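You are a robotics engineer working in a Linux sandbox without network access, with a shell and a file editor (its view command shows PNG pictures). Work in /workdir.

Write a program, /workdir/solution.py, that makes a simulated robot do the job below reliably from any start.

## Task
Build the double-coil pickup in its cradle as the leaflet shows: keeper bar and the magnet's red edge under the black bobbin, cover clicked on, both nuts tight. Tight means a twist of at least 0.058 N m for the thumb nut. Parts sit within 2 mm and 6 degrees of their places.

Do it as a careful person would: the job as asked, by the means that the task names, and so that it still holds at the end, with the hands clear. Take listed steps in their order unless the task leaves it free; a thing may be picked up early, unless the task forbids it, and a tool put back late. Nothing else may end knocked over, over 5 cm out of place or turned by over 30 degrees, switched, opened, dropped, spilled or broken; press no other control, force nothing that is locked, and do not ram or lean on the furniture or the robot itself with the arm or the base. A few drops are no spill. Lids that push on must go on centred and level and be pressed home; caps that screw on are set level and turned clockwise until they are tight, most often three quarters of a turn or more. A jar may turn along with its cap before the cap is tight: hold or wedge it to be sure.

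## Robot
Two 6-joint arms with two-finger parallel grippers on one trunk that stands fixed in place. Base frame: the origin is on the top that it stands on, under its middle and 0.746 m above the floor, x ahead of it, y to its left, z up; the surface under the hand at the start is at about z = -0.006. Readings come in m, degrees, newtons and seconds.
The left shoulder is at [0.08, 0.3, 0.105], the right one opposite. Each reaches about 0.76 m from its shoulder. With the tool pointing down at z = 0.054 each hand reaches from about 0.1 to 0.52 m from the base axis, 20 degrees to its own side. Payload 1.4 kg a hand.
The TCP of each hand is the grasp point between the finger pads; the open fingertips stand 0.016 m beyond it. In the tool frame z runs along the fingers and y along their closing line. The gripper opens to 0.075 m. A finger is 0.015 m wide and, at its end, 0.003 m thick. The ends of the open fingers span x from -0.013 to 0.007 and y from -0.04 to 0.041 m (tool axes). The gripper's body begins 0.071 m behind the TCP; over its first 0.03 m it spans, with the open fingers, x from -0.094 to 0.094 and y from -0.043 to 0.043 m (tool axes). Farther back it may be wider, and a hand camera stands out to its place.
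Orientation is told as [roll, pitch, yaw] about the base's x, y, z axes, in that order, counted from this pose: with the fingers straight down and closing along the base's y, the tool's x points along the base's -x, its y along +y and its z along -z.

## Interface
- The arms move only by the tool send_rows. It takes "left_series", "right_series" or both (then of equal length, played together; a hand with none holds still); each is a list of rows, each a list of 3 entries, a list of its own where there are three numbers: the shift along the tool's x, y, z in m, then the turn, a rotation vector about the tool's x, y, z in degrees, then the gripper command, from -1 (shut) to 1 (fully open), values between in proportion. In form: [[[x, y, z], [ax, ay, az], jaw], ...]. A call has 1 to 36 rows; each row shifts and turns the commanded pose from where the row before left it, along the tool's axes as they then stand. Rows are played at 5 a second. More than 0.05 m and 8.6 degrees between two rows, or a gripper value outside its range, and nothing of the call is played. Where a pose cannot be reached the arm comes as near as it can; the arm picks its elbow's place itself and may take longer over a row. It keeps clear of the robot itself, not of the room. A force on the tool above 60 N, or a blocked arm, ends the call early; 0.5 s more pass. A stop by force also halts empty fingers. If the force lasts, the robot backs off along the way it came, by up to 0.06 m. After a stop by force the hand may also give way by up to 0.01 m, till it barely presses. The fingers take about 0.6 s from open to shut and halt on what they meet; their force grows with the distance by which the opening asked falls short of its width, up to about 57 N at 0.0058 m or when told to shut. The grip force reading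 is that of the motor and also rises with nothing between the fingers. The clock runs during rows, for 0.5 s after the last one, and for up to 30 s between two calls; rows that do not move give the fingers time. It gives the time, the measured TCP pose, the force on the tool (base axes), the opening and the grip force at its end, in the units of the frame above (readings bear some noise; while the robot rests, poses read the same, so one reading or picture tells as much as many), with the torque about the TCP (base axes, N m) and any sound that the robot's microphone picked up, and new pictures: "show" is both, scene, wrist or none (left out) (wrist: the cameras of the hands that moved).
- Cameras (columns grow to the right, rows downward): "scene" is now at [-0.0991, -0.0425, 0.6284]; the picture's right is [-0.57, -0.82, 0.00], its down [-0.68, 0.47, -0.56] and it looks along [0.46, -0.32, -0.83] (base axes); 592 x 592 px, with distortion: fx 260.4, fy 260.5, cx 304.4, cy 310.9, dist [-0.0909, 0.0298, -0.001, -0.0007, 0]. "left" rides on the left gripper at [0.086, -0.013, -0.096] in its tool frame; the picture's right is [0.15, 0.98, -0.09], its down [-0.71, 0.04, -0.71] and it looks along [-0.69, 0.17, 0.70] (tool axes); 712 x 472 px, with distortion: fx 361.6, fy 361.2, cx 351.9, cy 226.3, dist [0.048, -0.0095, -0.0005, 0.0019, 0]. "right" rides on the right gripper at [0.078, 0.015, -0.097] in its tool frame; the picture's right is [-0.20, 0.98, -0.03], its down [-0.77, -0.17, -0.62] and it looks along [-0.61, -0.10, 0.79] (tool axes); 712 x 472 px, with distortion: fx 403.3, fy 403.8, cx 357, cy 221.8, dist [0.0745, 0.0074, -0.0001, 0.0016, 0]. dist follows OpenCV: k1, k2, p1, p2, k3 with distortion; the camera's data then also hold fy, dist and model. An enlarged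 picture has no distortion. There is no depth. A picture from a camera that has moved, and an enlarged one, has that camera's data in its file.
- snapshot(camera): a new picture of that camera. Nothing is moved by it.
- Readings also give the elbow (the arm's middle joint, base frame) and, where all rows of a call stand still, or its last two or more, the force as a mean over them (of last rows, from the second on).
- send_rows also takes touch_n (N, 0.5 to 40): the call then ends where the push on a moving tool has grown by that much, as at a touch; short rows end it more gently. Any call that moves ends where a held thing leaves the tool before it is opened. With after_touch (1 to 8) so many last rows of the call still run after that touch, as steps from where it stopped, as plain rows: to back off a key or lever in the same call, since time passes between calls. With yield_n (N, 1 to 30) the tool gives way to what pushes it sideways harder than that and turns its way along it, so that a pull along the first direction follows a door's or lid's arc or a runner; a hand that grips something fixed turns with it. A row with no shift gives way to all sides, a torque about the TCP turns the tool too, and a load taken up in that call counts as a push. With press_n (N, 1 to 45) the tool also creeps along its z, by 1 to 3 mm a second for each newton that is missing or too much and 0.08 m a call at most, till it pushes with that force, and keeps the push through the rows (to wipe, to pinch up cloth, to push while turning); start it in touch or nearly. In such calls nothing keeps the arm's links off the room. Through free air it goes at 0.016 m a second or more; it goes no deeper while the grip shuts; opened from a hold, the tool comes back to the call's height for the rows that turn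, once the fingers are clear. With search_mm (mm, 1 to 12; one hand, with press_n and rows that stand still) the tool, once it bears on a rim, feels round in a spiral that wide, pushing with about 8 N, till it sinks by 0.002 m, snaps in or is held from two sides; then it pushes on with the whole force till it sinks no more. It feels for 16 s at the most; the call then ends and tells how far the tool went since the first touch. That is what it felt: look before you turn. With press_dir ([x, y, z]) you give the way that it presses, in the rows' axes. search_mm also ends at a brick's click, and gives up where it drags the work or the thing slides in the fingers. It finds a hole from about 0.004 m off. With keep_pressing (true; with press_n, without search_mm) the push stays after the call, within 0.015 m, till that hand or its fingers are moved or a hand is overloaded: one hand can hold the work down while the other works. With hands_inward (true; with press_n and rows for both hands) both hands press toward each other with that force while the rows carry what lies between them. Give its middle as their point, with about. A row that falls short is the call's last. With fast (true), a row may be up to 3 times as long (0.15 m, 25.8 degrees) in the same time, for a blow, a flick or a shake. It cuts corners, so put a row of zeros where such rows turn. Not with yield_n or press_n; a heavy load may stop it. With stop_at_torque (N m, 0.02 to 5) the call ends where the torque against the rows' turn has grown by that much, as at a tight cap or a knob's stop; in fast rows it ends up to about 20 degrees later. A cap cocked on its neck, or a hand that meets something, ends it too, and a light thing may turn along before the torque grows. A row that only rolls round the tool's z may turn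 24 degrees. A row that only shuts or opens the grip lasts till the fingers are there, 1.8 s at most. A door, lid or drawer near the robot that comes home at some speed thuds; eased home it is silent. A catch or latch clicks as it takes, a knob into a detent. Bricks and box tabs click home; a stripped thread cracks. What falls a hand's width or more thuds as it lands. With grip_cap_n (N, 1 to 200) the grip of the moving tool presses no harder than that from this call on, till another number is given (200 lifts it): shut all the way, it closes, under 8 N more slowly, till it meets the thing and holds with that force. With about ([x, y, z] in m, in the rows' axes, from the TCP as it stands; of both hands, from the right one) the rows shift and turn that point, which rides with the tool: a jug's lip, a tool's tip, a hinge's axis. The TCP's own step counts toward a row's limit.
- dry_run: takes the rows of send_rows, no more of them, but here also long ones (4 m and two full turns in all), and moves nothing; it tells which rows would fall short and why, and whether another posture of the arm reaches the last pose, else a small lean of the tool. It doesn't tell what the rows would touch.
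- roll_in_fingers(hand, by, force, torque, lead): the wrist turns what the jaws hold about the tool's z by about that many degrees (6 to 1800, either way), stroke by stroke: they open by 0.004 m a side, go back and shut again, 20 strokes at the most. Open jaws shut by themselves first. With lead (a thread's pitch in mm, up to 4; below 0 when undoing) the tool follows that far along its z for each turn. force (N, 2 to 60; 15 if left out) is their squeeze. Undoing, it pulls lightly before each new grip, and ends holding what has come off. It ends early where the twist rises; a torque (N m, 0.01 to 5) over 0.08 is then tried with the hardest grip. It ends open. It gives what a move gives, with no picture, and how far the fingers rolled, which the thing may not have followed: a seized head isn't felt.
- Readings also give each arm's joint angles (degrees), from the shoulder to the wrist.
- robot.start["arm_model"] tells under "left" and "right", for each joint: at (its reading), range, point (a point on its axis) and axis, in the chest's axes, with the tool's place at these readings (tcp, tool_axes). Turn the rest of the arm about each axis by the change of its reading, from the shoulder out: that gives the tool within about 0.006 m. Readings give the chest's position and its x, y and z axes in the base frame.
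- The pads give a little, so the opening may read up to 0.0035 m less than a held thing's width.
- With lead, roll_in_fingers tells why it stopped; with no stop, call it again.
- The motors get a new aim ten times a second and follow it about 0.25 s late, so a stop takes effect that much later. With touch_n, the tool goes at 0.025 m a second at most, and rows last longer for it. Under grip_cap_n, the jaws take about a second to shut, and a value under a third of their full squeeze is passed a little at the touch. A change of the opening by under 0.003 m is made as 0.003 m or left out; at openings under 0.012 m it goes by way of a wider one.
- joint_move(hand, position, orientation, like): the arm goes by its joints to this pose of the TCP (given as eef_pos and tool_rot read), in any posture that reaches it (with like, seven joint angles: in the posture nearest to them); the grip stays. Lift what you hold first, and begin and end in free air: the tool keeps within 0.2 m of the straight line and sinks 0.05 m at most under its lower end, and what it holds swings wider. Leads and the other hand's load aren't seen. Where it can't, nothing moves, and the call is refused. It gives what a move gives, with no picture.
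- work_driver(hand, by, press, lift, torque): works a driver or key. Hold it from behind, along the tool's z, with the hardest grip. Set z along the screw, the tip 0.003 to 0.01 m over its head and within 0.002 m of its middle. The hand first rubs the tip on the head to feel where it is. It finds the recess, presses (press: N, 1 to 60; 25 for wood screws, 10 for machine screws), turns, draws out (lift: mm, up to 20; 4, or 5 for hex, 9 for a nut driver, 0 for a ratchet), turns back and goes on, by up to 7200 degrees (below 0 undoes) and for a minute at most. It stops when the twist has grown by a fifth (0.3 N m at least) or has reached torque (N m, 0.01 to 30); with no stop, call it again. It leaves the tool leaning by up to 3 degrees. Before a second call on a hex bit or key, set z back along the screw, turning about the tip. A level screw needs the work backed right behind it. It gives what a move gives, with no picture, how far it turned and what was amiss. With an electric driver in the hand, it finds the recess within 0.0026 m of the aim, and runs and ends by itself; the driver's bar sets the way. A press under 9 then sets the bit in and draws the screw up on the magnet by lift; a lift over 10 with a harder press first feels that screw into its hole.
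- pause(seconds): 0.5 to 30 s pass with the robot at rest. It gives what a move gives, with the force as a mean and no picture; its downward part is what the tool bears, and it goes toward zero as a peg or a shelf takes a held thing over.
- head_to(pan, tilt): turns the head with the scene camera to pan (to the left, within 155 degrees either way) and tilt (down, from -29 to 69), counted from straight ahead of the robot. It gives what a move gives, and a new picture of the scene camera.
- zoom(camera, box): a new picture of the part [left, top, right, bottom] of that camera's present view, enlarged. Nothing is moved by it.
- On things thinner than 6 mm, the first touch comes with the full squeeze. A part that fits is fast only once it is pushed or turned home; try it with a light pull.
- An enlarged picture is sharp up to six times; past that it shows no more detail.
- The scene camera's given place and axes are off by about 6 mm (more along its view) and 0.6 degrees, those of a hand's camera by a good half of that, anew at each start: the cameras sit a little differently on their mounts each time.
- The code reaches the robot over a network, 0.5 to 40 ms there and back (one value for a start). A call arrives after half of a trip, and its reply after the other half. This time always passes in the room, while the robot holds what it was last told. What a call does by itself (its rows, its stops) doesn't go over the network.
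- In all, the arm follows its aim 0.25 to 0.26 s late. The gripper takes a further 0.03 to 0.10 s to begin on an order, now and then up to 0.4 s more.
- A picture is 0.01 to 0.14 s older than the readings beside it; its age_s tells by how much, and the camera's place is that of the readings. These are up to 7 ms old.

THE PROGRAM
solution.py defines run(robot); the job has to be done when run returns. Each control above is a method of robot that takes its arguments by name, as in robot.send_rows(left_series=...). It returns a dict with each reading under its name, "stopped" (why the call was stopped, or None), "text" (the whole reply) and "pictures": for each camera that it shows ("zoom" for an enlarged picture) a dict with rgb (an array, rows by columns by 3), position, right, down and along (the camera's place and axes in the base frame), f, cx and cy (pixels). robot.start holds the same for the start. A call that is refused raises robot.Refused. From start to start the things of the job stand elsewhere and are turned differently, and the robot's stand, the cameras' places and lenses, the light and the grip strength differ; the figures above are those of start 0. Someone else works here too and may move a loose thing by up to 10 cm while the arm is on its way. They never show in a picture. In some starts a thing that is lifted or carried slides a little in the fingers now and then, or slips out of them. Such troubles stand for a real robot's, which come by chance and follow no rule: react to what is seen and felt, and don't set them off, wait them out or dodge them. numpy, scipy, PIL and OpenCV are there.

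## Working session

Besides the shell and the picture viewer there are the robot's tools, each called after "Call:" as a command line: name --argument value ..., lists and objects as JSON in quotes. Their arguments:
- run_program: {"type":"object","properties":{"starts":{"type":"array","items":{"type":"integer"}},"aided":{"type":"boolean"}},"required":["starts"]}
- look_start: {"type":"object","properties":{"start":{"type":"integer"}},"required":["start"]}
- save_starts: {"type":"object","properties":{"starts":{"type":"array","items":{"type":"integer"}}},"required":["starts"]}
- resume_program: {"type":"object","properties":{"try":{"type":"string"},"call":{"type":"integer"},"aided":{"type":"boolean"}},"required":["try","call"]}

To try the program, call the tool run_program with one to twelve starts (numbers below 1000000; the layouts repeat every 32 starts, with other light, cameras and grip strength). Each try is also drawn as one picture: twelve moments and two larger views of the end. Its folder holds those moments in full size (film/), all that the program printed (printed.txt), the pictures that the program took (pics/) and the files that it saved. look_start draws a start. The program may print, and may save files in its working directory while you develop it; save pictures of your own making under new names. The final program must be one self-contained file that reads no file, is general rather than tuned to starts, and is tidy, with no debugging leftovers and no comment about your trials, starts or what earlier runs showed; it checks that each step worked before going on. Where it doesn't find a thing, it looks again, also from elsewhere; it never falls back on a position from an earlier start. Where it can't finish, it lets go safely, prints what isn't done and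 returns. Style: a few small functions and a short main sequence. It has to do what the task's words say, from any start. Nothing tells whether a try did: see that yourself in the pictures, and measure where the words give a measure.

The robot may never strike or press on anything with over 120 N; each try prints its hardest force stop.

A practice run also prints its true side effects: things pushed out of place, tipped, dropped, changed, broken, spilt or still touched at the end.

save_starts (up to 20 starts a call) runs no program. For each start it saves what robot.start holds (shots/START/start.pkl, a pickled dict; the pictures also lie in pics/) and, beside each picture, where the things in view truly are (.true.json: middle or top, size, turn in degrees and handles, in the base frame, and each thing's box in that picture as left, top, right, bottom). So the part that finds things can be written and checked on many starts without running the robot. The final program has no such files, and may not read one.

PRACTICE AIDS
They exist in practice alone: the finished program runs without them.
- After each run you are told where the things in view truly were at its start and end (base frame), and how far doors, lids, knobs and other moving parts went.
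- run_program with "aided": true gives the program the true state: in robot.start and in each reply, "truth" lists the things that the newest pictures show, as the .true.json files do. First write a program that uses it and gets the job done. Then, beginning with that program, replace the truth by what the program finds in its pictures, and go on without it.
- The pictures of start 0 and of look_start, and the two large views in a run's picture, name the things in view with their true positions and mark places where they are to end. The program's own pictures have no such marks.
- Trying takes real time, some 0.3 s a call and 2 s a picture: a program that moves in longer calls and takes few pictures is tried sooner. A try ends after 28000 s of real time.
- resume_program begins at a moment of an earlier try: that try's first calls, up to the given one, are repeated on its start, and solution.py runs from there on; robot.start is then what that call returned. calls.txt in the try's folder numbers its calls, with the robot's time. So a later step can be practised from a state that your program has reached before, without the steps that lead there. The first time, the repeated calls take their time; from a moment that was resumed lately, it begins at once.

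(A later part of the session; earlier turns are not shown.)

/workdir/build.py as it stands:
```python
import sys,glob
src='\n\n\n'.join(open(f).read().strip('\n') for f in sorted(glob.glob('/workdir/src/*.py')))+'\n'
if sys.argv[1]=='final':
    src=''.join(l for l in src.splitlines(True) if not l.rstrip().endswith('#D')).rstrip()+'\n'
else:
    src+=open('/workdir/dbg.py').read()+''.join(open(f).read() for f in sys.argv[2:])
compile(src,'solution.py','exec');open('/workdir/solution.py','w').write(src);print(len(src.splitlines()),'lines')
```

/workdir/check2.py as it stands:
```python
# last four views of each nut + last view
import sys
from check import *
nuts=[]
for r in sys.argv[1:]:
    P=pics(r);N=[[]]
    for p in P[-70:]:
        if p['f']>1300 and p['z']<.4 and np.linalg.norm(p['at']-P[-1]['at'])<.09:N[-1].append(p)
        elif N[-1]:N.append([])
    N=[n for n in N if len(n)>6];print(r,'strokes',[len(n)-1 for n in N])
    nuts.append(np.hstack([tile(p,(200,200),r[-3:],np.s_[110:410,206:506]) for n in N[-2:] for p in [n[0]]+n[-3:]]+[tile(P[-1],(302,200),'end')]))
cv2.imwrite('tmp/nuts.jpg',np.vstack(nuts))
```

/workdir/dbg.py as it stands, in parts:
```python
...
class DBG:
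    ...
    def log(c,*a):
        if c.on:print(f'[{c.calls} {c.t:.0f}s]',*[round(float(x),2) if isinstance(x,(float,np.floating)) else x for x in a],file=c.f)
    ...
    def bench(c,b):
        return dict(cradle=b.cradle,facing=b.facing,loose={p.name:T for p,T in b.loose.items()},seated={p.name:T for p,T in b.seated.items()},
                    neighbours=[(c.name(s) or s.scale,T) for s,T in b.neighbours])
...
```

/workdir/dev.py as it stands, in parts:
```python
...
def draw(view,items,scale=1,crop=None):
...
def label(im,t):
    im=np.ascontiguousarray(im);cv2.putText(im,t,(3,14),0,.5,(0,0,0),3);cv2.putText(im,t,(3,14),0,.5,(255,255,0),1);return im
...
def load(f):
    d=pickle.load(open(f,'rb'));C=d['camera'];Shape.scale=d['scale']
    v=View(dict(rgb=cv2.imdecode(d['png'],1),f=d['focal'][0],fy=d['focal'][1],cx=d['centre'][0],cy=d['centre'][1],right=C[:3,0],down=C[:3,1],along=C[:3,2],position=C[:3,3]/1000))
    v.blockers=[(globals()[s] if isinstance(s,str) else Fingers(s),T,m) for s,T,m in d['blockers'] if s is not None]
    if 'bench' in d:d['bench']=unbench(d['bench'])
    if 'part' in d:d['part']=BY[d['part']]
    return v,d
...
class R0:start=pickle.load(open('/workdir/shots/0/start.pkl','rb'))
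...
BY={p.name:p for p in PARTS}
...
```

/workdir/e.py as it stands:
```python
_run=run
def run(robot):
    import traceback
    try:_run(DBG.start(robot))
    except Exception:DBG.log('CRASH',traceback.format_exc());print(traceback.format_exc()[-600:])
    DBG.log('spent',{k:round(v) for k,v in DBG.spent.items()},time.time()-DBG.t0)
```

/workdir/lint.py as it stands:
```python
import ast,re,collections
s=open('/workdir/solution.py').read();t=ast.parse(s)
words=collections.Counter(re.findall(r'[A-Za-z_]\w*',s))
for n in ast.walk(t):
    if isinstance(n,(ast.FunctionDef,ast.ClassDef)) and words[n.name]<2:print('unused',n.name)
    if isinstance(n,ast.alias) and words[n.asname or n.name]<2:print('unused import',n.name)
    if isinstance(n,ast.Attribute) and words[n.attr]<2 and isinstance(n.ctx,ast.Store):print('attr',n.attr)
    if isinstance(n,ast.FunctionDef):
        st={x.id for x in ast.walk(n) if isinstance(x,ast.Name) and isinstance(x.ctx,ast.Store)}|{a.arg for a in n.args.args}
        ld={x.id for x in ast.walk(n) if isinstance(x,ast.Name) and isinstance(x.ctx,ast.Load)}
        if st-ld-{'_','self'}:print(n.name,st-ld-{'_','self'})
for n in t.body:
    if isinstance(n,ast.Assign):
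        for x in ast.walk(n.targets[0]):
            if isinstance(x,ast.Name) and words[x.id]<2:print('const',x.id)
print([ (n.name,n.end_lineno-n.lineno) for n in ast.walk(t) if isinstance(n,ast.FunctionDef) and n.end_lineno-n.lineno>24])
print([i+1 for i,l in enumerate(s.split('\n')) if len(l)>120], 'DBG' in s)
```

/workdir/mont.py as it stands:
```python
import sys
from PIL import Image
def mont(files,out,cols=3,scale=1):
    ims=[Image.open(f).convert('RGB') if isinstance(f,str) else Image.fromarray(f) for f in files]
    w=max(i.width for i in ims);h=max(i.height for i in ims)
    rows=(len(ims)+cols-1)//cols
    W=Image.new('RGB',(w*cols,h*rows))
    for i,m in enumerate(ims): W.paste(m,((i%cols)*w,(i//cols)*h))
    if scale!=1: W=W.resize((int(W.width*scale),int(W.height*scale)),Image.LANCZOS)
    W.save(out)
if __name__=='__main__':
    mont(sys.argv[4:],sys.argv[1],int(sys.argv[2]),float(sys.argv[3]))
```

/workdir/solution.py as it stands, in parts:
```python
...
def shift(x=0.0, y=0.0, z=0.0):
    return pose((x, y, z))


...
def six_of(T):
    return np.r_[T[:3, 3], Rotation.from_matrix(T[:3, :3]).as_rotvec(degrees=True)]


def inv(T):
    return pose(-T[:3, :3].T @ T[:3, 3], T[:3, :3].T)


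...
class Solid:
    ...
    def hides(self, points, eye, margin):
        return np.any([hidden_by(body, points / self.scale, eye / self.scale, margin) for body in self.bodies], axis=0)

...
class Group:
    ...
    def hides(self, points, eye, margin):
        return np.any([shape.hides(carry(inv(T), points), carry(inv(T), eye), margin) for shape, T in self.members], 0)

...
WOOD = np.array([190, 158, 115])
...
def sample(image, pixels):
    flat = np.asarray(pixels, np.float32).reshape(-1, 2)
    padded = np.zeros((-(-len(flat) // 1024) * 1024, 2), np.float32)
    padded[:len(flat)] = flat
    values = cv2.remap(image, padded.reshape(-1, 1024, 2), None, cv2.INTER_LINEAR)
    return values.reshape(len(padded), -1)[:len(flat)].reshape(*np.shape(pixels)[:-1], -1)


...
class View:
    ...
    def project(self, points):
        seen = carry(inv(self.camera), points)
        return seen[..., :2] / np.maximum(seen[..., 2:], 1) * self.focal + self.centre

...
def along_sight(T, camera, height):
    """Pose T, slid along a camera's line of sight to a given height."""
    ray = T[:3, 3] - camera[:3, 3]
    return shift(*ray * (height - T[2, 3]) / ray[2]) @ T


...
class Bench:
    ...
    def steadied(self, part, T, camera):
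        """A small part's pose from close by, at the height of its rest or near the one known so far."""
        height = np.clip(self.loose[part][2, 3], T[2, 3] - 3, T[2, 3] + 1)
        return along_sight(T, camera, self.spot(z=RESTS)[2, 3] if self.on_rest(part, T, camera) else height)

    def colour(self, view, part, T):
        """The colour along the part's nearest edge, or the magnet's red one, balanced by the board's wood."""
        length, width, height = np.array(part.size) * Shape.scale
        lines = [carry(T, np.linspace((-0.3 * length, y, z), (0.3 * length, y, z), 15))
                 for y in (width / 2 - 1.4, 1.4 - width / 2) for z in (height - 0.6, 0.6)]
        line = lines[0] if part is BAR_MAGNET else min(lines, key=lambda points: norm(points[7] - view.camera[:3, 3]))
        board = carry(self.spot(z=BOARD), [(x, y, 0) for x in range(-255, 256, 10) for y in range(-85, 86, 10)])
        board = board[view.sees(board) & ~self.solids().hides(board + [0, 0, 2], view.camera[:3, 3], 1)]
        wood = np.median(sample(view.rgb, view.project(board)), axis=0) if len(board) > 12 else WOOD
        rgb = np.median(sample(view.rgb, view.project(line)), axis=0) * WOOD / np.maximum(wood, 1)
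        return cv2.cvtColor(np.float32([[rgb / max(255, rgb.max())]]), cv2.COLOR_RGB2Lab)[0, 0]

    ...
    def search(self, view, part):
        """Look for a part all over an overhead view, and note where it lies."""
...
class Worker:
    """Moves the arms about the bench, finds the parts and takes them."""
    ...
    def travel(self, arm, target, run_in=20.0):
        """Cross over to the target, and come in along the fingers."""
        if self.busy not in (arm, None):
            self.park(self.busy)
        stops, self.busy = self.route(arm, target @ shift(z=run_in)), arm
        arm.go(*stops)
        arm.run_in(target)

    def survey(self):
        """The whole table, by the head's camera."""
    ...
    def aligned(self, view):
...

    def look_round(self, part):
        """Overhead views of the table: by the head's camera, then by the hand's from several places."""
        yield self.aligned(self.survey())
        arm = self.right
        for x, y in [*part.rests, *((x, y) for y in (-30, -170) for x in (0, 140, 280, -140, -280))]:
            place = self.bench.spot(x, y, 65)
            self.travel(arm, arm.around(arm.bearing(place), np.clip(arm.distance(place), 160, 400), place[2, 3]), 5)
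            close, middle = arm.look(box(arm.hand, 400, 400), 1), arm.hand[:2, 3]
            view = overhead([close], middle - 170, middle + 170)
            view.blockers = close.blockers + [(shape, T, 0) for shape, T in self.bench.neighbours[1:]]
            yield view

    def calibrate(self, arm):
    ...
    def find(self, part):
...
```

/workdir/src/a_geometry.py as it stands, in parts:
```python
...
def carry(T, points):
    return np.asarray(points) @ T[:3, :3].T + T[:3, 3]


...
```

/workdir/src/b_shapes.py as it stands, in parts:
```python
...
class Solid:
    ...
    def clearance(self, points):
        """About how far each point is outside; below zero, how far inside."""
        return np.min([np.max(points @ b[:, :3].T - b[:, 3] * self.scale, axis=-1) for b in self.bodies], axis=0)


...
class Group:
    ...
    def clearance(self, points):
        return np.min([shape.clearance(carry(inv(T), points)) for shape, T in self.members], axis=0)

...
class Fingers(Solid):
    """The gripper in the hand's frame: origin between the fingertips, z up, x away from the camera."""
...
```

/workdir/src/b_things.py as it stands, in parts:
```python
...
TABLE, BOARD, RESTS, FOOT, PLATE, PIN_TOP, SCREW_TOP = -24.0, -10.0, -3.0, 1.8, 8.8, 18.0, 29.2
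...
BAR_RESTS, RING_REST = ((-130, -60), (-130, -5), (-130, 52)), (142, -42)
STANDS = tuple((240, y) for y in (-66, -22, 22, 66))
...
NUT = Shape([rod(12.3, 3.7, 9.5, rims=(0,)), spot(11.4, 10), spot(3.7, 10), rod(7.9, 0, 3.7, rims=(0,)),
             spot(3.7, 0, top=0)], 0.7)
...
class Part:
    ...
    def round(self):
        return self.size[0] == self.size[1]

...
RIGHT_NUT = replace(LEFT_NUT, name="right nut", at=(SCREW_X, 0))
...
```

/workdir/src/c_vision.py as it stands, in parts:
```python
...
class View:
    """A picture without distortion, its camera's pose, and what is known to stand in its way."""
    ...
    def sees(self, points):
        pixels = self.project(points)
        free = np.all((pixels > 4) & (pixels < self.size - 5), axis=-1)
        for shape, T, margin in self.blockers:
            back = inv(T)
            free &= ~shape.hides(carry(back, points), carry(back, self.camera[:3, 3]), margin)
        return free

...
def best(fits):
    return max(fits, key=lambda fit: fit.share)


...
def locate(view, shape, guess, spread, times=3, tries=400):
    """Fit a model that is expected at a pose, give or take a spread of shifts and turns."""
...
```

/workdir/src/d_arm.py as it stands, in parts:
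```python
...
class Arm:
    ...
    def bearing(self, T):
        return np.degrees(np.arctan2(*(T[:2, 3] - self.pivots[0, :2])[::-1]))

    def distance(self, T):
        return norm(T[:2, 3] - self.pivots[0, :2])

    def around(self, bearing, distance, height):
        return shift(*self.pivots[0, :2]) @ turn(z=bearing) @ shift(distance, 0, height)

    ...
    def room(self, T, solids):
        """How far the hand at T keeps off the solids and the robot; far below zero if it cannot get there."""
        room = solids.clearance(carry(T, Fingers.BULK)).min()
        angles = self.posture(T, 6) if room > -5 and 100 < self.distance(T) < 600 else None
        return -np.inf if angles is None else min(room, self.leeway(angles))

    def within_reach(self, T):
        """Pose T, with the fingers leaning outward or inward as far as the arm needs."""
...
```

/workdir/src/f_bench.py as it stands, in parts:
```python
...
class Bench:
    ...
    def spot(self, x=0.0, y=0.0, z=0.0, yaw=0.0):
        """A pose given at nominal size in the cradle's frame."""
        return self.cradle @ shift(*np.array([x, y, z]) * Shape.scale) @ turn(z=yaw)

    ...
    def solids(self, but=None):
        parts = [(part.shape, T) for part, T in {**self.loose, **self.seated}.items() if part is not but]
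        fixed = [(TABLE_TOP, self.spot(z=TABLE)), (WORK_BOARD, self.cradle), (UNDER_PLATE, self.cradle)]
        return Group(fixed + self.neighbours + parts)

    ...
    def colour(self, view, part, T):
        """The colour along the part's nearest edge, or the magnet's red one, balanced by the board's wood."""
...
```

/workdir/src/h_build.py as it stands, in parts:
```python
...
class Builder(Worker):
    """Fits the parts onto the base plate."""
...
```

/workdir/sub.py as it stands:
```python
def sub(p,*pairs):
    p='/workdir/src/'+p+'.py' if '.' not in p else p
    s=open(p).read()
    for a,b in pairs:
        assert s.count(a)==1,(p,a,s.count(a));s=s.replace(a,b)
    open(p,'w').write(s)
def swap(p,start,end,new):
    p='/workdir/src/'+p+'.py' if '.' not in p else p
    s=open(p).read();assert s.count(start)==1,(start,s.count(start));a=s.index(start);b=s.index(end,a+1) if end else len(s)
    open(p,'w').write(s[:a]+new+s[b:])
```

```bash
cd /workdir && ./P <<'E'
from dev import *
class R(R0):Refused=KeyError
seen=set()
for r in sorted(glob.glob('runs/0[3-5]*'))[::-1]:
    s=int(r.split('start')[1])%32;fs=sorted(glob.glob(r+'/dbg/*_hover.pkl'))
    if s in seen or not fs:continue
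    try:v,d=load(fs[0])
    except Exception as e:continue
    seen.add(s);b=d['bench'];w=Builder(R);w.bench=b;arm=w.right;out=[]
    for x,y in [*STANDS,*BAR_RESTS,RING_REST,*((x, y) for y in (-30, -170) for x in (0, 140, 280, -140, -280))]:
        place=b.spot(x,y,65);T=arm.around(arm.bearing(place), np.clip(arm.distance(place), 160, 400), place[2, 3])
        out.append(arm.room(T,b.solids()))
    print(s,b.cradle[:2,3].round(),np.round(out))
E
```

```text
1 [ 207. -362.] [79. 44. 18.  9. 26. 27. 68. 48. 26. 49. 56. 26. 84. 26. 26. 79. 26. 20.]
29 [ 272. -190.] [ 33.  38.  21.  10.  88.  94.  81.  25.  52.  31.  42.  97. -inf  25.  25.  25.  23.  10.]
27 [320. -95.] [ 85.  38.  23. -inf  97. -inf -inf  72.  72.  70.  45. -inf -inf  30.  30.  42.  32. -inf]
26 [ 285. -367.] [ 79.  40. -inf -inf  32.  68.  57.  83.  50.  80. -inf  43.  75.  32.  70.  79.  32.  29.]
25 [298. -95.] [ 55.  46.  21.   6.  93.  81. -inf  62.  69.  69.  44.  95. -inf  46.  19.  19.  39. -inf]
22 [300. -54.] [ 66.  46.  21.   5. -inf -inf -inf  68.  68.  68.  45. -inf -inf  46.  26.  26.  46. -inf]
15 [ 223. -334.] [77. 40. 16.  7. 31. 46. 35. 31. 31. 35. 52. 31. 82. 31. 31. 77. 30. 27.]
10 [ 230. -314.] [81. 40. 18. 10. 31. 60. 79. 31. 31. 33. 52. 41. 85. 31. 31. 81. 31. 36.]
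7 [ 313. -358.] [ 78.  37. -inf -inf  46.  69.  48.  85.  68.  80. -inf  67.  80.  25.  57.  78.  25.  45.]
6 [ 292. -112.] [ 49.  38.  25. -inf  95. -inf -inf  53.  72.  65.  45. -inf -inf  33.  33.  33.  23. -inf]
5 [ 222. -317.] [ 82.  43.  20.   6.  28.  44.  28.  33.  28.  33.  55.  34.  84. -inf  28.  82.  19.   4.]
4 [ 309. -149.] [ 44.  42.  22.   4.  96.  91. -inf  49.  71.  61.  44.  91. -inf  32.  32.  32.  51. -inf]
0 [ 261. -395.] [ 82.  42. -inf -inf  33.  64.  52.  83.  33.  79. -inf  42.  82.  33.  59.  82.  33.  50.]
16 [ 271. -185.] [ 35.  40.  19.   8.  98.  99.  68.  35.  53.  35.  46. 102. -inf  35.  35.  35.  32. -inf]
31 [301. -71.] [ 63.  45.  21.   3.  93. -inf -inf  70.  70.  70.  45. -inf -inf  45.  28.  28.  41. -inf]
18 [ 275. -189.] [ 37.  40.  19.   8.  94.  89.  28.  37.  55.  37.  45.  94. -inf  37.  37.  37.  31. -inf]
12 [ 287. -341.] [ 79.  39.  18. -inf  29.  70.  25.  80.  48.  81.  49.  59.  83.  28.  46.  79.  28.  29.]
17 [ 250. -396.] [ 85.  44. -inf -inf  33.  53.  83.  80.  33.  74. -inf  38.  88.  33.  60.  85.  33.  42.]
9 [ 270. -330.] [83. 41. 16.  5. 38. 80. 58. 47. 29. 52. 49. 59. 84. 26. 26. 83. 26. 50.]
28 [ 316. -142.] [ 44.  39.  23.   8.  99. -inf -inf  61.  73.  66.  46. -inf -inf  39.  39.  39.  47. -inf]
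21 [ 289. -109.] [ 31.  43.  24.   1.  95. -inf -inf  33.  72.  46.  46. -inf -inf  31.  31.  31.  49. -inf]
30 [288. -64.] [ 52.  47.  21.   5.  76. -inf -inf  67.  68.  68.  45. -inf -inf  38.  21.  21.  41. -inf]
14 [283. -55.] [ 48.  47.  20.   4.  83. -inf -inf  68.  68.  68.  45. -inf -inf  44.  27.  27.  38. -inf]
11 [ 320. -102.] [ 80.  42.  20.   7.  87.  89. -inf  69.  69.  69.  44.  94. -inf  29.  23.  29.  40. -inf]
24 [ 329. -130.] [ 76.  44.  24.   6.  82.  73. -inf  68.  68.  68.  42.  91. -inf  27.  24.  31.  45. -inf]
3 [ 340. -309.] [ 78.  36. -inf -inf  64.  73.  88.  86.  68.  80. -inf  72.  82.  26.  36.  78.  26.  47.]
13 [ 276. -312.] [80. 38. 19. 10. 32. 70. 34. 59. 34. 65. 48. 56. 85. 28. 29. 80. 28. 29.]
8 [ 320. -149.] [ 52.  41.  21.   5.  95.  95. -inf  64.  70.  68.  44.  98. -inf  22.  22.  22.  50. -inf]
```

```bash
cd /workdir && ./P <<'E'
from dev import *
class R(R0):Refused=KeyError
seen=set();G=[(x, y) for y in (-30, -170) for x in (0, 140, 280, -140, -280)]
for r in sorted(glob.glob('runs/0[3-5]*'))[::-1]:
    s=int(r.split('start')[1])%32;fs=sorted(glob.glob(r+'/dbg/*_hover.pkl'))
    if s in seen or not fs or s not in(1,29,27,26,22,7,5,0,3,21):continue
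    v,d=load(fs[0])
    seen.add(s);b=d['bench'];w=Builder(R);w.bench=b;arm=w.right
    pts=np.array([b.spot(x,y,0)[:3,3] for x in range(-300,301,15) for y in range(-230,101,15)]+[b.spot(x,y,4)[:3,3] for x,y in STANDS])
    for back,far in((0,400),(30,400),(50,400)):
        out=[];cov=np.zeros(len(pts),int);own=[]
        for k,(x,y) in enumerate([*STANDS,*BAR_RESTS,*G]):
            place=b.spot(x,y,65);T=arm.within_reach(arm.around(arm.bearing(place), np.clip(arm.distance(place)-back, 160, far), place[2, 3]))
            out.append(b.solids().clearance(carry(T,Fingers.BULK)).min())
            view=View(arm.plain);view.camera=T@arm.camera;view.blockers=[(Fingers(75),T,.8)]
            ok=np.all([view.sees(pts+o) for o in ([10,0,0],[-10,0,0],[0,10,0],[0,-10,0])],0)&(np.abs(pts[:,:2]-T[:2,3]).max(1)<160)
            if k<4:own.append(int(ok[k-4]))
            if k>6:cov+=ok
        print(s,back,np.round(out).astype(int),own,'cover %.2f'%np.mean(cov>0),cov[-4:])
E
```

```text
1 0 [79 44 18  9 28 32 77 28 49 56 28 84 28 28 79 26 28] [1, 1, 1, 1] cover 0.75 [0 3 2 2]
1 30 [79 58 27 18 28 28 58 28 28 67 28 69 28 28 79 26 23] [1, 1, 1, 1] cover 0.75 [2 3 2 2]
1 50 [78 67 36 27 28 28 38 28 28 75 28 54 28 28 79 26 22] [1, 1, 1, 1] cover 0.74 [2 4 1 1]
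29 0 [33 38 21 10 94 94 81 52 50 42 97 79 33 33 33 34 50] [1, 1, 1, 1] cover 0.80 [3 3 2 2]
29 30 [33 38 32 19 73 76 89 33 33 49 80 79 33 33 33 29 50] [1, 1, 1, 1] cover 0.80 [4 2 1 1]
29 50 [33 33 48 28 61 69 89 33 33 35 69 81 33 33 33 26 50] [1, 1, 1, 1] cover 0.79 [4 2 1 1]
27 0 [85 38 23  8 97 95 91 72 70 45 99 71 40 40 42 52 51] [1, 1, 1, 1] cover 0.86 [2 3 1 0]
27 30 [85 66 35 17 76 78 91 72 72 71 83 71 40 40 40 47 51] [1, 1, 1, 1] cover 0.84 [3 2 0 0]
27 50 [75 85 43 26 72 72 91 72 72 87 72 71 40 40 40 43 51] [1, 1, 1, 1] cover 0.80 [3 1 0 0]
26 0 [79 40 18 18 33 68 57 50 80 51 43 75 33 75 79 33 29] [1, 1, 1, 1] cover 0.79 [0 2 2 2]
26 30 [79 56 27 18 33 39 83 33 75 65 33 58 33 50 79 33 29] [1, 1, 1, 1] cover 0.79 [2 3 2 2]
26 50 [79 67 39 27 33 33 69 33 62 74 33 43 33 33 79 33 31] [1, 1, 1, 1] cover 0.78 [2 3 1 2]
22 0 [69 46 21  5 88 79 73 68 68 45 89 60 46 29 29 46 48] [1, 1, 1, 1] cover 0.88 [2 3 1 0]
22 30 [39 71 36 15 68 73 73 68 59 71 76 60 46 29 29 36 48] [1, 1, 1, 1] cover 0.87 [4 3 0 0]
22 50 [29 60 54 24 68 68 73 68 41 58 68 60 29 29 29 27 48] [1, 1, 1, 1] cover 0.87 [4 2 0 0]
7 0 [78 37 22 23 50 69 48 69 80 51 69 80 34 57 78 34 51] [1, 1, 1, 1] cover 0.83 [1 1 2 2]
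7 30 [78 55 29 23 34 69 75 56 70 64 50 71 34 34 78 34 42] [1, 1, 1, 1] cover 0.83 [2 3 2 2]
7 50 [78 68 44 26 34 55 69 37 68 75 34 72 34 34 78 34 34] [1, 1, 1, 1] cover 0.81 [2 3 1 2]Traceback (most recent call last):
  File "<stdin>", line 13, in <module>
  File "/workdir/src/d_arm.py", line 123, in within_reach
    raise Trouble("a place is out of reach")
dev.Trouble: a place is out of reach
```

```bash
cd /workdir && ./P <<'E'
from sub import *
sub('f_bench',('T[2, 3] - 3, T[2, 3] + 1)','T[2, 3] - 3.5, T[2, 3] + 2)'))
swap('g_job','    def look_round(self, part):','            close, middle =','''    def look_round(self, part):
        """Overhead views of the table: by the head's camera, then by the hand's from several places."""
        yield self.aligned(self.survey())
        arm, viewpoints = self.right, []
        for x, y in [*part.rests, *((x, y) for y in (-30, -170) for x in (0, 140, 280, -140, -280))]:
            place = self.bench.spot(x, y, 65)
            distance = np.clip(arm.distance(place) - 30, 160, 400)
            with suppress(Trouble):
                viewpoints.append(arm.within_reach(arm.around(arm.bearing(place), distance, place[2, 3])))
        for viewpoint in viewpoints:
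            self.travel(arm, viewpoint, 5)
''')
E
cat > e_low.py <<'E'

DBG.limit=3000
_fit=Builder.fit;_low={'left sleeve':-7,'left nut':-7};_lost={'magnet','mounting ring','right nut'}
_lr=Worker.look_round
def _look(self,part):
    for k,v in enumerate(_lr(self,part)):
        if k or not self.skip:yield v
Worker.look_round=_look;Worker.skip=False
def fit(self,part):
    if part.name in _low and part in self.bench.loose:
        self.bench.loose[part]=shift(3,-3,_low.pop(part.name))@self.bench.loose[part];DBG.log('LOWERED',part.name)
    if part.name in _lost:
        _lost.discard(part.name);T=self.bench.loose.pop(part,None);DBG.log('FORGOT',part.name,None if T is None else six_of(inv(self.bench.cradle)@T).round())
        self.skip=True
        try:self.find(part)
        finally:self.skip=False
    return _fit(self,part)
Builder.fit=fit
E
python3 build.py final; python3 lint.py; cp solution.py tmp/final_v4.py; python3 build.py dev e_low.py e.py
```

```text
1657 lines
[('scan', 25), ('learn_errors', 26), ('get_ready', 26), ('pick', 29), ('insert', 26)]
[] False
1772 lines
```

Call:
run_program --starts '[225,229,231,246]'

```text
start 225: the program ran to its end; ended at 1451 s after 820 calls; force stops 0; side effects: none; picture: runs/056_start225/film.png
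truly, at the start (base frame, m): maple spacer middle [0.177, -0.225, 0.017], turned -114.0 degrees; steel keeper bar middle [0.229, -0.234, 0.017], turned -75.0 degrees; bar magnet middle [0.287, -0.245, 0.017], turned 62.0 degrees; black bobbin middle [0.353, -0.119, 0.014], turned 69.0 degrees; cream bobbin middle [0.079, -0.101, 0.0], turned -164.0 degrees; mounting ring middle [0.145, -0.488, 0.017], turned 49.0 degrees; pickup cover middle [0.274, -0.47, 0.016], turned 178.0 degrees; brass control plate middle [0.41, 0.395, 0.015], turned -101.0 degrees; alloy jig middle [0.326, 0.22, 0.017], turned -101.0 degrees; control plate work board middle [0.326, 0.22, 0.008], turned -101.0 degrees; blue volume pot middle [0.313, 0.409, 0.029], turned -101.0 degrees; double-coil pickup leaflet middle [0.479, -0.473, 0.131], turned -102.0 degrees; toggle switch middle [0.326, 0.456, 0.032], turned -101.0 degrees; control plate leaflet middle [0.574, 0.17, 0.131], turned -101.0 degrees; pickup base plate middle [0.208, -0.358, 0.032], turned -101.0 degrees; humbucker work board middle [0.208, -0.358, 0.01], turned -101.0 degrees
truly, at the end (base frame, m): black bobbin middle [0.217, -0.359, 0.035], turned 78.0 degrees; cream bobbin middle [0.199, -0.355, 0.035], turned -102.0 degrees; mounting ring middle [0.209, -0.358, 0.036], turned -102.0 degrees; pickup cover middle [0.208, -0.358, 0.034], turned -102.0 degrees; thumb nut middle [0.217, -0.317, 0.044], turned -86.0 degrees; thumb nut middle [0.2, -0.398, 0.044], turned -110.0 degrees; green tone pot middle [0.303, 0.361, 0.029], turned -101.0 degrees; blue volume pot middle [0.313, 0.409, 0.029], turned -101.0 degrees; toggle switch middle [0.326, 0.456, 0.032], turned -101.0 degrees; brass control plate middle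 [0.41, 0.395, 0.015], turned -101.0 degrees; alloy jig middle [0.326, 0.22, 0.017], turned -101.0 degrees; control plate work board middle [0.326, 0.22, 0.008], turned -101.0 degrees; folded red t-shirt middle [-0.018, -0.785, 0.024], turned -100.0 degrees; folded red t-shirt middle [0.0, -0.784, 0.003], turned -103.0 degrees; large ring nut middle [0.258, 0.099, 0.017], turned -101.0 degrees; small black ring nut middle [0.248, 0.051, 0.017], turned -101.0 degrees

start 229: the program ran to its end; ended at 1297 s after 754 calls; force stops 0; side effects: none; picture: runs/056_start229/film.png
truly, at the start (base frame, m): maple spacer middle [0.179, -0.173, 0.016], turned -100.0 degrees; steel keeper bar middle [0.238, -0.184, 0.016], turned -104.0 degrees; bar magnet middle [0.289, -0.185, 0.016], turned -89.0 degrees; black bobbin middle [0.155, -0.088, 0.013], turned 124.0 degrees; cream bobbin middle [0.209, -0.035, 0.013], turned -32.0 degrees; mounting ring middle [0.173, -0.455, 0.017], turned -82.0 degrees; height sleeve middle [0.14, -0.549, 0.022], turned -95.0 degrees; height sleeve middle [0.184, -0.553, 0.022], turned -95.0 degrees; pickup cover middle [0.3, -0.273, 0.016], turned -4.0 degrees; control plate leaflet middle [0.532, 0.253, 0.12], turned -95.0 degrees; alloy jig middle [0.279, 0.275, 0.018], turned -95.0 degrees; control plate work board middle [0.279, 0.275, 0.008], turned -95.0 degrees; folded red t-shirt middle [0.051, -0.763, 0.023], turned -94.0 degrees; folded red t-shirt middle [0.069, -0.76, 0.002], turned -96.0 degrees; brass control plate middle [0.349, 0.476, 0.016], turned -95.0 degrees; black dome knob middle [0.305, 0.096, 0.025], turned -95.0 degrees
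truly, at the end (base frame, m): black bobbin middle [0.237, -0.312, 0.035], turned 84.0 degrees; cream bobbin middle [0.218, -0.311, 0.035], turned 84.0 degrees; mounting ring middle [0.228, -0.312, 0.037], turned 84.0 degrees; pickup cover middle [0.228, -0.312, 0.035], turned 84.0 degrees; thumb nut middle [0.232, -0.269, 0.044], turned 24.0 degrees; thumb nut middle [0.223, -0.355, 0.044], turned -124.0 degrees; green tone pot middle [0.237, 0.425, 0.031], turned -95.0 degrees; blue volume pot middle [0.241, 0.479, 0.031], turned -95.0 degrees; alloy jig middle [0.279, 0.275, 0.018], turned -95.0 degrees; control plate work board middle [0.279, 0.275, 0.008], turned -95.0 degrees; brass control plate middle [0.349, 0.476, 0.016], turned -95.0 degrees; toggle switch middle [0.249, 0.533, 0.035], turned -95.0 degrees; folded red t-shirt middle [0.051, -0.763, 0.023], turned -94.0 degrees; folded red t-shirt middle [0.069, -0.76, 0.002], turned -96.0 degrees; large ring nut middle [0.22, 0.134, 0.018], turned -95.0 degrees; control plate leaflet middle [0.532, 0.253, 0.12], turned -95.0 degrees

start 231: the program ran to its end; ended at 1287 s after 741 calls; force stops 0; side effects: none; picture: runs/056_start231/film.png
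truly, at the start (base frame, m): maple spacer middle [0.299, -0.224, 0.016], turned 104.0 degrees; steel keeper bar middle [0.251, -0.232, 0.016], turned -82.0 degrees; bar magnet middle [0.36, -0.226, 0.016], turned 101.0 degrees; black bobbin middle [0.2, -0.096, 0.012], turned -158.0 degrees; cream bobbin middle [0.375, -0.086, 0.013], turned -107.0 degrees; mounting ring middle [0.28, -0.496, 0.017], turned 104.0 degrees; pickup cover middle [0.173, -0.495, 0.002], turned 59.0 degrees; thumb nut middle [0.391, -0.582, 0.019], turned -152.0 degrees; pickup base plate middle [0.314, -0.353, 0.031], turned -87.0 degrees; control plate leaflet middle [0.537, 0.25, 0.128], turned -87.0 degrees; humbucker work board middle [0.314, -0.353, 0.009], turned -87.0 degrees; alloy jig middle [0.284, 0.237, 0.018], turned -87.0 degrees; double-coil pickup leaflet middle [0.554, -0.354, 0.128], turned -92.0 degrees; control plate work board middle [0.284, 0.237, 0.008], turned -87.0 degrees; brass control plate middle [0.324, 0.444, 0.017], turned -87.0 degrees; green tone pot middle [0.221, 0.379, 0.031], turned -87.0 degrees
truly, at the end (base frame, m): black bobbin middle [0.323, -0.352, 0.034], turned -88.0 degrees; cream bobbin middle [0.305, -0.353, 0.034], turned -87.0 degrees; mounting ring middle [0.315, -0.353, 0.036], turned -88.0 degrees; pickup cover middle [0.314, -0.352, 0.034], turned -88.0 degrees; thumb nut middle [0.313, -0.311, 0.043], turned -45.0 degrees; thumb nut middle [0.316, -0.394, 0.043], turned 112.0 degrees; green tone pot middle [0.221, 0.379, 0.031], turned -87.0 degrees; blue volume pot middle [0.218, 0.432, 0.031], turned -87.0 degrees; toggle switch middle [0.219, 0.486, 0.036], turned -87.0 degrees; brass control plate middle [0.324, 0.444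, 0.017], turned -87.0 degrees; alloy jig middle [0.284, 0.237, 0.018], turned -87.0 degrees; control plate work board middle [0.284, 0.237, 0.008], turned -87.0 degrees; control plate leaflet middle [0.537, 0.25, 0.128], turned -87.0 degrees; large ring nut middle [0.245, 0.09, 0.019], turned -87.0 degrees; black dome knob middle [0.334, 0.064, 0.025], turned -87.0 degrees; small black ring nut middle [0.248, 0.036, 0.019], turned -87.0 degrees

start 246: the program ran to its end; ended at 1601 s after 853 calls; force stops 0; side effects: none; picture: runs/056_start246/film.png
truly, at the start (base frame, m): maple spacer middle [0.209, 0.053, 0.014], turned 74.0 degrees; steel keeper bar middle [0.258, 0.062, 0.014], turned 105.0 degrees; bar magnet middle [0.319, 0.076, 0.014], turned -67.0 degrees; black bobbin middle [0.292, 0.191, 0.011], turned 93.0 degrees; cream bobbin middle [0.185, 0.199, 0.012], turned -39.0 degrees; mounting ring middle [0.276, -0.198, 0.015], turned 112.0 degrees; pickup cover middle [0.13, -0.058, 0.0], turned -137.0 degrees; thumb nut middle [0.348, -0.276, 0.017], turned -44.0 degrees; thumb nut middle [0.389, -0.269, 0.017], turned -118.0 degrees; cream dome knob middle [0.272, 0.295, 0.024], turned -80.0 degrees; black dome knob middle [0.262, 0.354, 0.024], turned -80.0 degrees; double-coil pickup leaflet middle [0.524, -0.122, 0.116], turned -80.0 degrees; small silver ring nut middle [0.186, 0.261, 0.018], turned -80.0 degrees; small black ring nut middle [0.177, 0.315, 0.018], turned -80.0 degrees; control plate leaflet middle [0.439, 0.568, 0.116], turned -80.0 degrees; pickup base plate middle [0.289, -0.056, 0.029], turned -80.0 degrees
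truly, at the end (base frame, m): black bobbin middle [0.296, -0.053, 0.032], turned 100.0 degrees; cream bobbin middle [0.28, -0.056, 0.032], turned -81.0 degrees; mounting ring middle [0.288, -0.054, 0.033], turned -80.0 degrees; pickup cover middle [0.288, -0.055, 0.031], turned -80.0 degrees; thumb nut middle [0.281, -0.015, 0.04], turned -56.0 degrees; thumb nut middle [0.295, -0.094, 0.04], turned 171.0 degrees; black dome knob middle [0.262, 0.354, 0.024], turned -80.0 degrees; large ring nut middle [0.167, 0.37, 0.018], turned -80.0 degrees; cream dome knob middle [0.272, 0.295, 0.024], turned -80.0 degrees; small black ring nut middle [0.177, 0.315, 0.018], turned -80.0 degrees; alloy jig middle [0.189, 0.525, 0.017], turned -80.0 degrees; control plate work board middle [0.189, 0.525, 0.007], turned -80.0 degrees; small silver ring nut middle [0.186, 0.261, 0.018], turned -80.0 degrees; control plate leaflet middle [0.439, 0.568, 0.116], turned -80.0 degrees; folded red t-shirt middle [0.233, -0.537, 0.022], turned -79.0 degrees; folded red t-shirt middle [0.249, -0.529, 0.001], turned -82.0 degrees
```

```bash
cd /workdir && cp tmp/final_v4.py solution.py; for s in 225 229 231 246; do echo == $s; ./L $s "LOWERED|FORGOT|TROUBLE|CRASH|TEXT|FOUND (magnet|mounting|right)|(hover|measure) left (sleeve|nut)" 130 | awk -F'[][ ]' '$2>46' | sed -E 's/(measure [a-z ]+ [0-9.]+) .* z/\1 z/'; done
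```

```text
== 225
[123 254s] FORGOT magnet [-127. 55. -3. 0. -0. 164.]
[126 265s] TEXT snapshot taken
[137 274s] FOUND magnet 2 [0.87] [-127. 55. -3. 0. 0. 164.] [45. 48. 25.]
[264 480s] TEXT send_rows heard: snap
[269 486s] LOWERED left sleeve
[272 496s] hover left sleeve 0.94 [-2. 1.9 7.8 0.1 -0.1 0.3] tilt 0.11
[274 499s] measure left sleeve 0.9 z -1.4
[287 518s] measure left sleeve 0.85 z -1.64
[323 574s] TEXT snapshot taken
[334 586s] FOUND right sleeve 0 [1.11] [235. -64. -3. -0. 0. 0.] [57. 70. 59.]
[372 641s] FORGOT mounting ring [141. -36. -3. -0. 0. -29.]
[374 648s] TEXT snapshot taken
[385 654s] FOUND mounting ring 1 [1.09] [141. -36. -3. -0. -0. -29.] [37. -2. 7.]
[420 713s] LOWERED left nut
[423 723s] hover left nut 0.87 [-1.9 1.8 7.6 -0.1 0.1 0.3] tilt 0.12
[425 727s] measure left nut 0.75 z -1.4
[436 742s] measure left nut 0.68 z -2.6
[467 792s] FORGOT right nut [236. 65. -3. -0. -0. 0.]
[469 798s] TEXT snapshot taken
[519 915s] TROUBLE Trouble('the right nut is not to be seen')
[522 927s] TEXT snapshot taken
[531 927s] TEXT snapshot taken
[539 927s] FOUND right nut 3 [0.96] [236. 65. -3. 0. -0. 0.] [48. 8. 45.]
[793 1396s] TEXT send_rows stopped in row 13 (right hand): the held thing left the tool; the commanded pose is now the measured on
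== 229
[97 176s] FORGOT magnet [-133. 50. -3. 0. -0. 6.]
[100 187s] TEXT snapshot taken
[114 230s] FOUND magnet 2 [1.18] [-133. 51. -3. 0. 0. 6.] [39. 38. 28.]
[283 493s] TEXT send_rows heard: snap
[287 498s] LOWERED left sleeve
[290 505s] hover left sleeve 0.8 [-3. 3.4 6.4 -0.1 -0.1 -0.4] tilt 0.15
[292 507s] measure left sleeve 0.75 z -1.61
[305 525s] measure left sleeve 0.81 z -2.68
[371 622s] FORGOT mounting ring [146. -41. -3. -0. 0. 13.]
[373 629s] TEXT snapshot taken
[384 636s] FOUND mounting ring 0 [1.11] [147. -43. -3. -0. -0. 13.] [32. -0. 3.]
[417 689s] LOWERED left nut
[420 696s] hover left nut 0.77 [-3.8 2.3 8.7 0. -0. -0.1] tilt 0.03
[422 701s] measure left nut 0.6 z -1.76
[434 718s] measure left nut 0.65 z -2.69
[459 757s] FORGOT right nut [243. 67. -3. 0. -0. 0.]
[461 764s] TEXT snapshot taken
[472 771s] FOUND right nut 3 [0.81] [243. 67. -3. -0. 0. -0.] [52. 8. 45.]
[741 1266s] TEXT send_rows stopped in row 15 (right hand): the held thing left the tool; the commanded pose is now the measured on
== 231
[104 186s] FORGOT magnet [-123. 52. -3. -0. 0. -172.]
[107 197s] TEXT snapshot taken
[118 207s] FOUND magnet 18 [0.51 0.77 0.43 0.77 0.81] [-122. 53. -3. 0. 0. -173.] [35. 45. 40.]
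[286 496s] TEXT send_rows heard: snap
[296 512s] LOWERED left sleeve
[299 523s] hover left sleeve 0.74 [-2.9 2.2 5. 0. 0.1 0.1] tilt 0.07
[301 525s] measure left sleeve 0.77 z -2.78
[315 545s] measure left sleeve 0.78 z -3.05
[378 638s] FORGOT mounting ring [141. -42. -3. -0. 0. 11.]
[380 645s] TEXT snapshot taken
[391 652s] FOUND mounting ring 0 [1.08] [141. -43. -3. -0. 0. 10.] [29. -0. 6.]
[423 705s] LOWERED left nut
[427 717s] hover left nut 0.83 [-1.9 2.2 6.7 -0.1 0. 0.4] tilt 0.06
[429 720s] measure left nut 0.77 z -1.52
[441 737s] measure left nut 0.64 z -2.5
[469 781s] FORGOT right nut [232. 64. -3. -0. 0. -0.]
[471 788s] TEXT snapshot taken
[497 833s] FOUND right nut 7 [0.59 0.8] [232. 63. -3. 0. 0. -12.] [51. 13. 47.]
== 246
[120 211s] FORGOT magnet [-126. 52. -3. 0. -0. 14.]
[123 221s] TEXT snapshot taken
[138 266s] FOUND magnet 2 [1.16] [-125. 52. -3. 0. -0. 14.] [41. 49. 38.]
[386 799s] TEXT send_rows heard: snap
[398 818s] LOWERED left sleeve
[401 825s] hover left sleeve 0.64 [-0.5 2.3 5.6 -0. 0. -0.1] tilt 0.04
[403 828s] measure left sleeve 0.8 z -1.5
[415 845s] measure left sleeve 0.83 z -2.42
[479 938s] FORGOT mounting ring [138. -37. -3. -0. 0. 12.]
[482 947s] TEXT snapshot taken
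[493 956s] FOUND mounting ring 0 [1.18] [138. -37. -3. -0. 0. 12.] [16. 0. 1.]
[528 1017s] LOWERED left nut
[531 1024s] hover left nut 0.57 [-0.9 2.5 6. -0. -0. 0.3] tilt 0.04
[533 1028s] measure left nut 0.7 z -1.44
[545 1045s] measure left nut 0.74 z -2.38
[570 1082s] FORGOT right nut [227. 62. -3. 0. 0. 0.]
[573 1091s] TEXT snapshot taken
[587 1106s] FOUND right nut 3 [0.98] [229. 65. -3. 0. -0. 0.] [55. 6. 53.]
[839 1569s] TEXT send_rows stopped in row 15 (right hand): the held thing left the tool; the commanded pose is now the measured on
[845 1579s] TEXT send_rows stopped in row 11 (right hand): the held thing left the tool; the commanded pose is now the measured on
```

```bash
cd /workdir; cmp solution.py tmp/final_v4.py && echo "solution = v4"; awk -F'[][ ]' '$2>=467 && $2<=520' runs/056_start225/log.txt | grep -E "  lead|twins" | sed 's/  */ /g; s/\[ /[/g' | grep -E "\[2[34][0-9]\. [4-8][0-9]\." | head -20; echo; awk -F'[][ ]' '$2>=469 && $2<=498' runs/056_start231/log.txt | grep -E "  lead" | sed 's/  */ /g; s/\[ /[/g' | grep -E "\[2[34][0-9]\. [4-8][0-9]\." | head; ls runs/056_start225/dbg | grep -E "^04[7-9].*find.jpg"
```

```text
solution = v4
[495 845s] lead 35 0.46 0.48 102 [235. 60. 3. 81. -46. -46.] [53. 16. 53.]

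[482 796s] lead 3 0.46 0.44 94 [230. 61. -7. 0. -0. -0.] [41. 13. 32.]
[497 833s] lead 3 0.61 0.59 139 [232. 63. -3. 0. -0. 0.] [51. 12. 47.]
[497 833s] lead 7 0.6 0.6 139 [232. 63. -3. 0. 0. -12.] [51. 13. 47.]
0480_find.jpg
0483_find.jpg
0486_find.jpg
0489_find.jpg
0492_find.jpg
0495_find.jpg
0498_find.jpg
```

```bash
cd /workdir && ./P <<'E'
from dev import *
tiles=[]
for s,ns in((225,(480,483,486,489,495,498)),(231,(482,485,488,491,494,497))):
  for n in ns:
    v,d=load(f'runs/056_start{s}/dbg/{n:04d}_find.pkl');b=d['bench'];T=b.spot(240,66,RESTS)
    f=best(locate(v,NUT,T,[3,3,2,3,3,4],1) for _ in range(3))
    tiles.append(label(draw(v,[(NUT,f.T)],4,(300,300)),'%d %.2f %d'%(n,f.share,f.count)) if f.count else np.zeros((300,300,3),np.uint8))
    print(s,n,round(f.share,2),f.count,six_of(inv(T)@f.T).round(),b.colour(v,RIGHT_NUT,f.T).round())
cv2.imwrite('tmp/m.jpg',np.vstack([np.hstack(tiles[:6]),np.hstack(tiles[6:])])[...,::-1])
E
```

```text
225 480 0.78 136 [ 2.  0.  1.  0. -0. -0.] [69. 38. 71.]
225 483 0.84 104 [ 1.  1.  1. -0. -0.  0.] [70. 37. 70.]
225 486 0.9 132 [ 2.  1.  1.  0. -0.  0.] [70. 37. 70.]
225 489 0.98 127 [ 1.  1.  0. -0.  0. -0.] [70. 36. 70.]
225 495 0.7 47 [ 2. -0.  1. -0.  0. -0.] [0. 0. 0.]
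225 498 0.92 132 [ 1.  1.  1.  0. -0.  0.] [70. 36. 70.]
231 482 0.57 44 [-1.  1.  0.  0. -0. -0.] [51. 12. 50.]
231 485 0.0 0 [0. 0. 0. 0. 0. 0.] [18.  1.  6.]
231 488 0.83 130 [ 0.  1.  0.  0.  0. -0.] [74. 28. 72.]
231 491 0.83 128 [ 1.  2.  0. -0.  0.  0.] [74. 28. 71.]
231 494 0.0 0 [0. 0. 0. 0. 0. 0.] [0. 0. 0.]
231 497 0.63 139 [-0. -1. -1.  0. -0.  0.] [51. 11. 47.]
```

View /workdir/tmp/m.jpg

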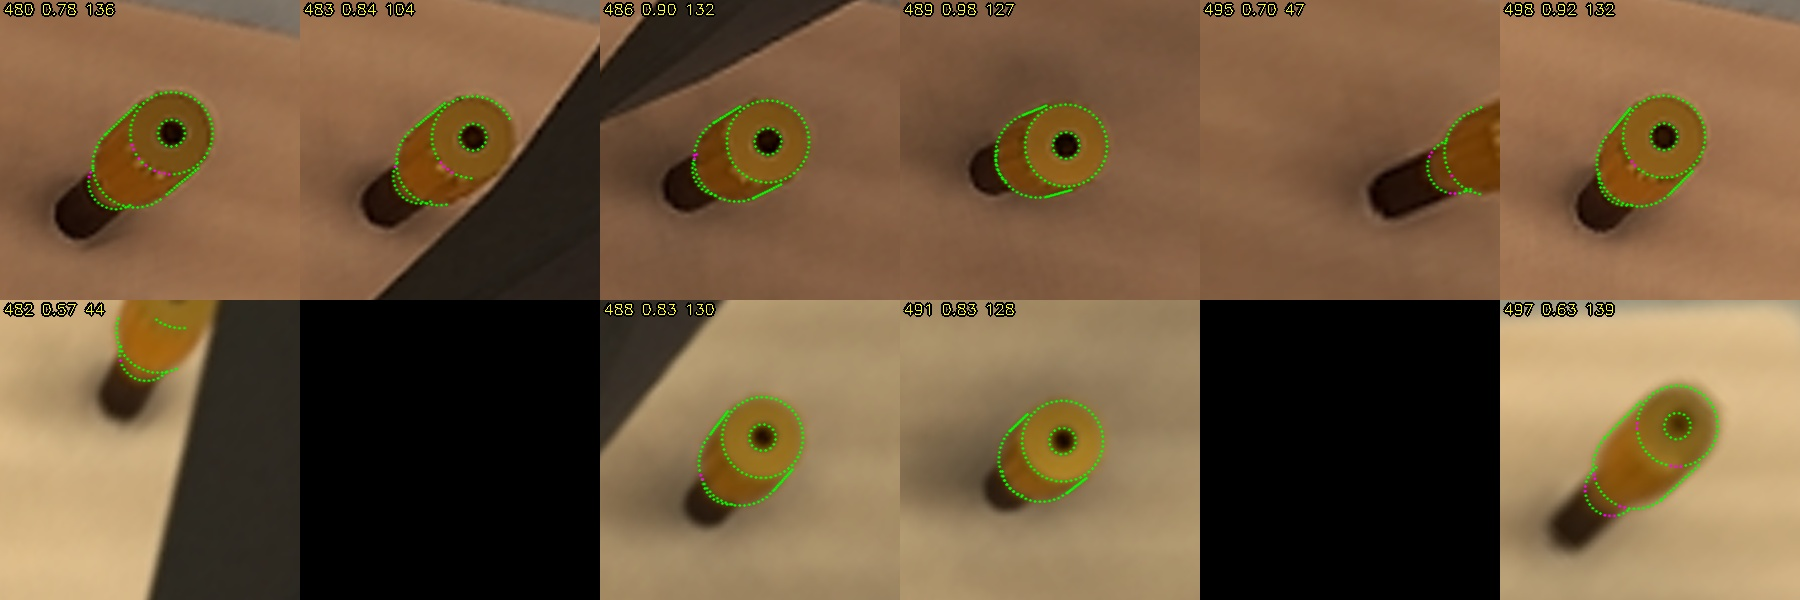

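```bash
cd /workdir && ./P <<'E'
from sub import *
sub('f_bench',('''        board = board[view.sees(board) & ~self.solids().hides(board + [0, 0, 2], view.camera[:3, 3], 1)]
        wood = np.median(sample(view.rgb, view.project(board)), axis=0) if len(board) > 12 else WOOD
''','''        bare = view.sees(board) & ~self.solids().hides(board + [0, 0, 2], view.camera[:3, 3], 1)
        pictured = [rgb for rgb in sample(view.rgb, view.project(board))[bare] if rgb.any()]
        wood = np.median(pictured, axis=0) if len(pictured) > 12 else WOOD
'''))
E
./P <<'E'
from dev import *
DBG.log=lambda *a:None
cases=[(225,'right nut',(480,483,486,489,498)),(231,'right nut',(488,491,497)),(225,'right sleeve',(334,)),(225,'mounting ring',(385,)),(231,'mounting ring',(391,)),(246,'mounting ring',(493,)),(229,'magnet',(114,)),(231,'magnet',(118,)),(246,'right nut',(584,587)),(229,'right nut',(472,))]
for s,name,ns in cases:
  for n in ns:
    v,d=load(f'runs/056_start{s}/dbg/{n:04d}_find.pkl');b=d['bench'];p=BY[name];b.loose.pop(p,None);b.search(v,p)
    print(s,n,name,six_of(inv(b.cradle)@b.loose[p]).round() if p in b.loose else None,b.colours.get(p,np.zeros(3)).round())
E
python3 build.py final; python3 lint.py; cp solution.py tmp/final_v5.py; grep -nE "DBG|truth|open\(|pickle" solution.py
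python3 check2.py runs/054_start{210,248,222,213,207}
```

```text
225 480 right nut [238.  66.  -3.  -0.  -0.  -0.] [49.  7. 48.]
225 483 right nut [237.  67.  -3.   0.  -0.   0.] [57.  7. 52.]
225 486 right nut [238.  66.  -3.   0.  -0.   0.] [60.  6. 54.]
225 489 right nut [237.  66.  -3.   0.   0.   0.] [66.  7. 58.]
225 498 right nut [238.  67.  -3.   0.  -0.   0.] [58.  6. 53.]
231 488 right nut [233.  65.  -3.   0.   0.  -0.] [50.  9. 47.]
231 491 right nut [234.  66.  -3.  -0.   0.   0.] [56. 10. 50.]
231 497 right nut [232.  63.  -3.   0.   0.   0.] [50. 11. 46.]
225 334 right sleeve [235. -64.  -3.  -0.   0.   0.] [61. 62. 48.]
225 385 mounting ring [141. -36.  -3.  -0.  -0. -29.] [35. -3.  6.]
231 391 mounting ring [141. -43.  -3.  -0.   0.  10.] [29. -0.  6.]
246 493 mounting ring [138. -37.  -3.  -0.  -0.  12.] [16. -0.  1.]
229 114 magnet [-133.   51.   -3.    0.    0.    6.] [38. 37. 27.]
231 118 magnet [-122.   53.   -3.    0.    0. -173.] [36. 46. 41.]
246 584 right nut None [0. 0. 0.]
246 587 right nut [229.  65.  -3.   0.  -0.   0.] [54.  7. 52.]
229 472 right nut [243.  67.  -3.  -0.   0.  -0.] [49.  6. 43.]
1658 lines
[('scan', 25), ('learn_errors', 26), ('get_ready', 26), ('pick', 29), ('insert', 26)]
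[] False
runs/054_start210 strokes [16, 17]
runs/054_start248 strokes [17, 17]
runs/054_start222 strokes [13, 14]
runs/054_start213 strokes [14, 14]
runs/054_start207 strokes [16, 16]
```

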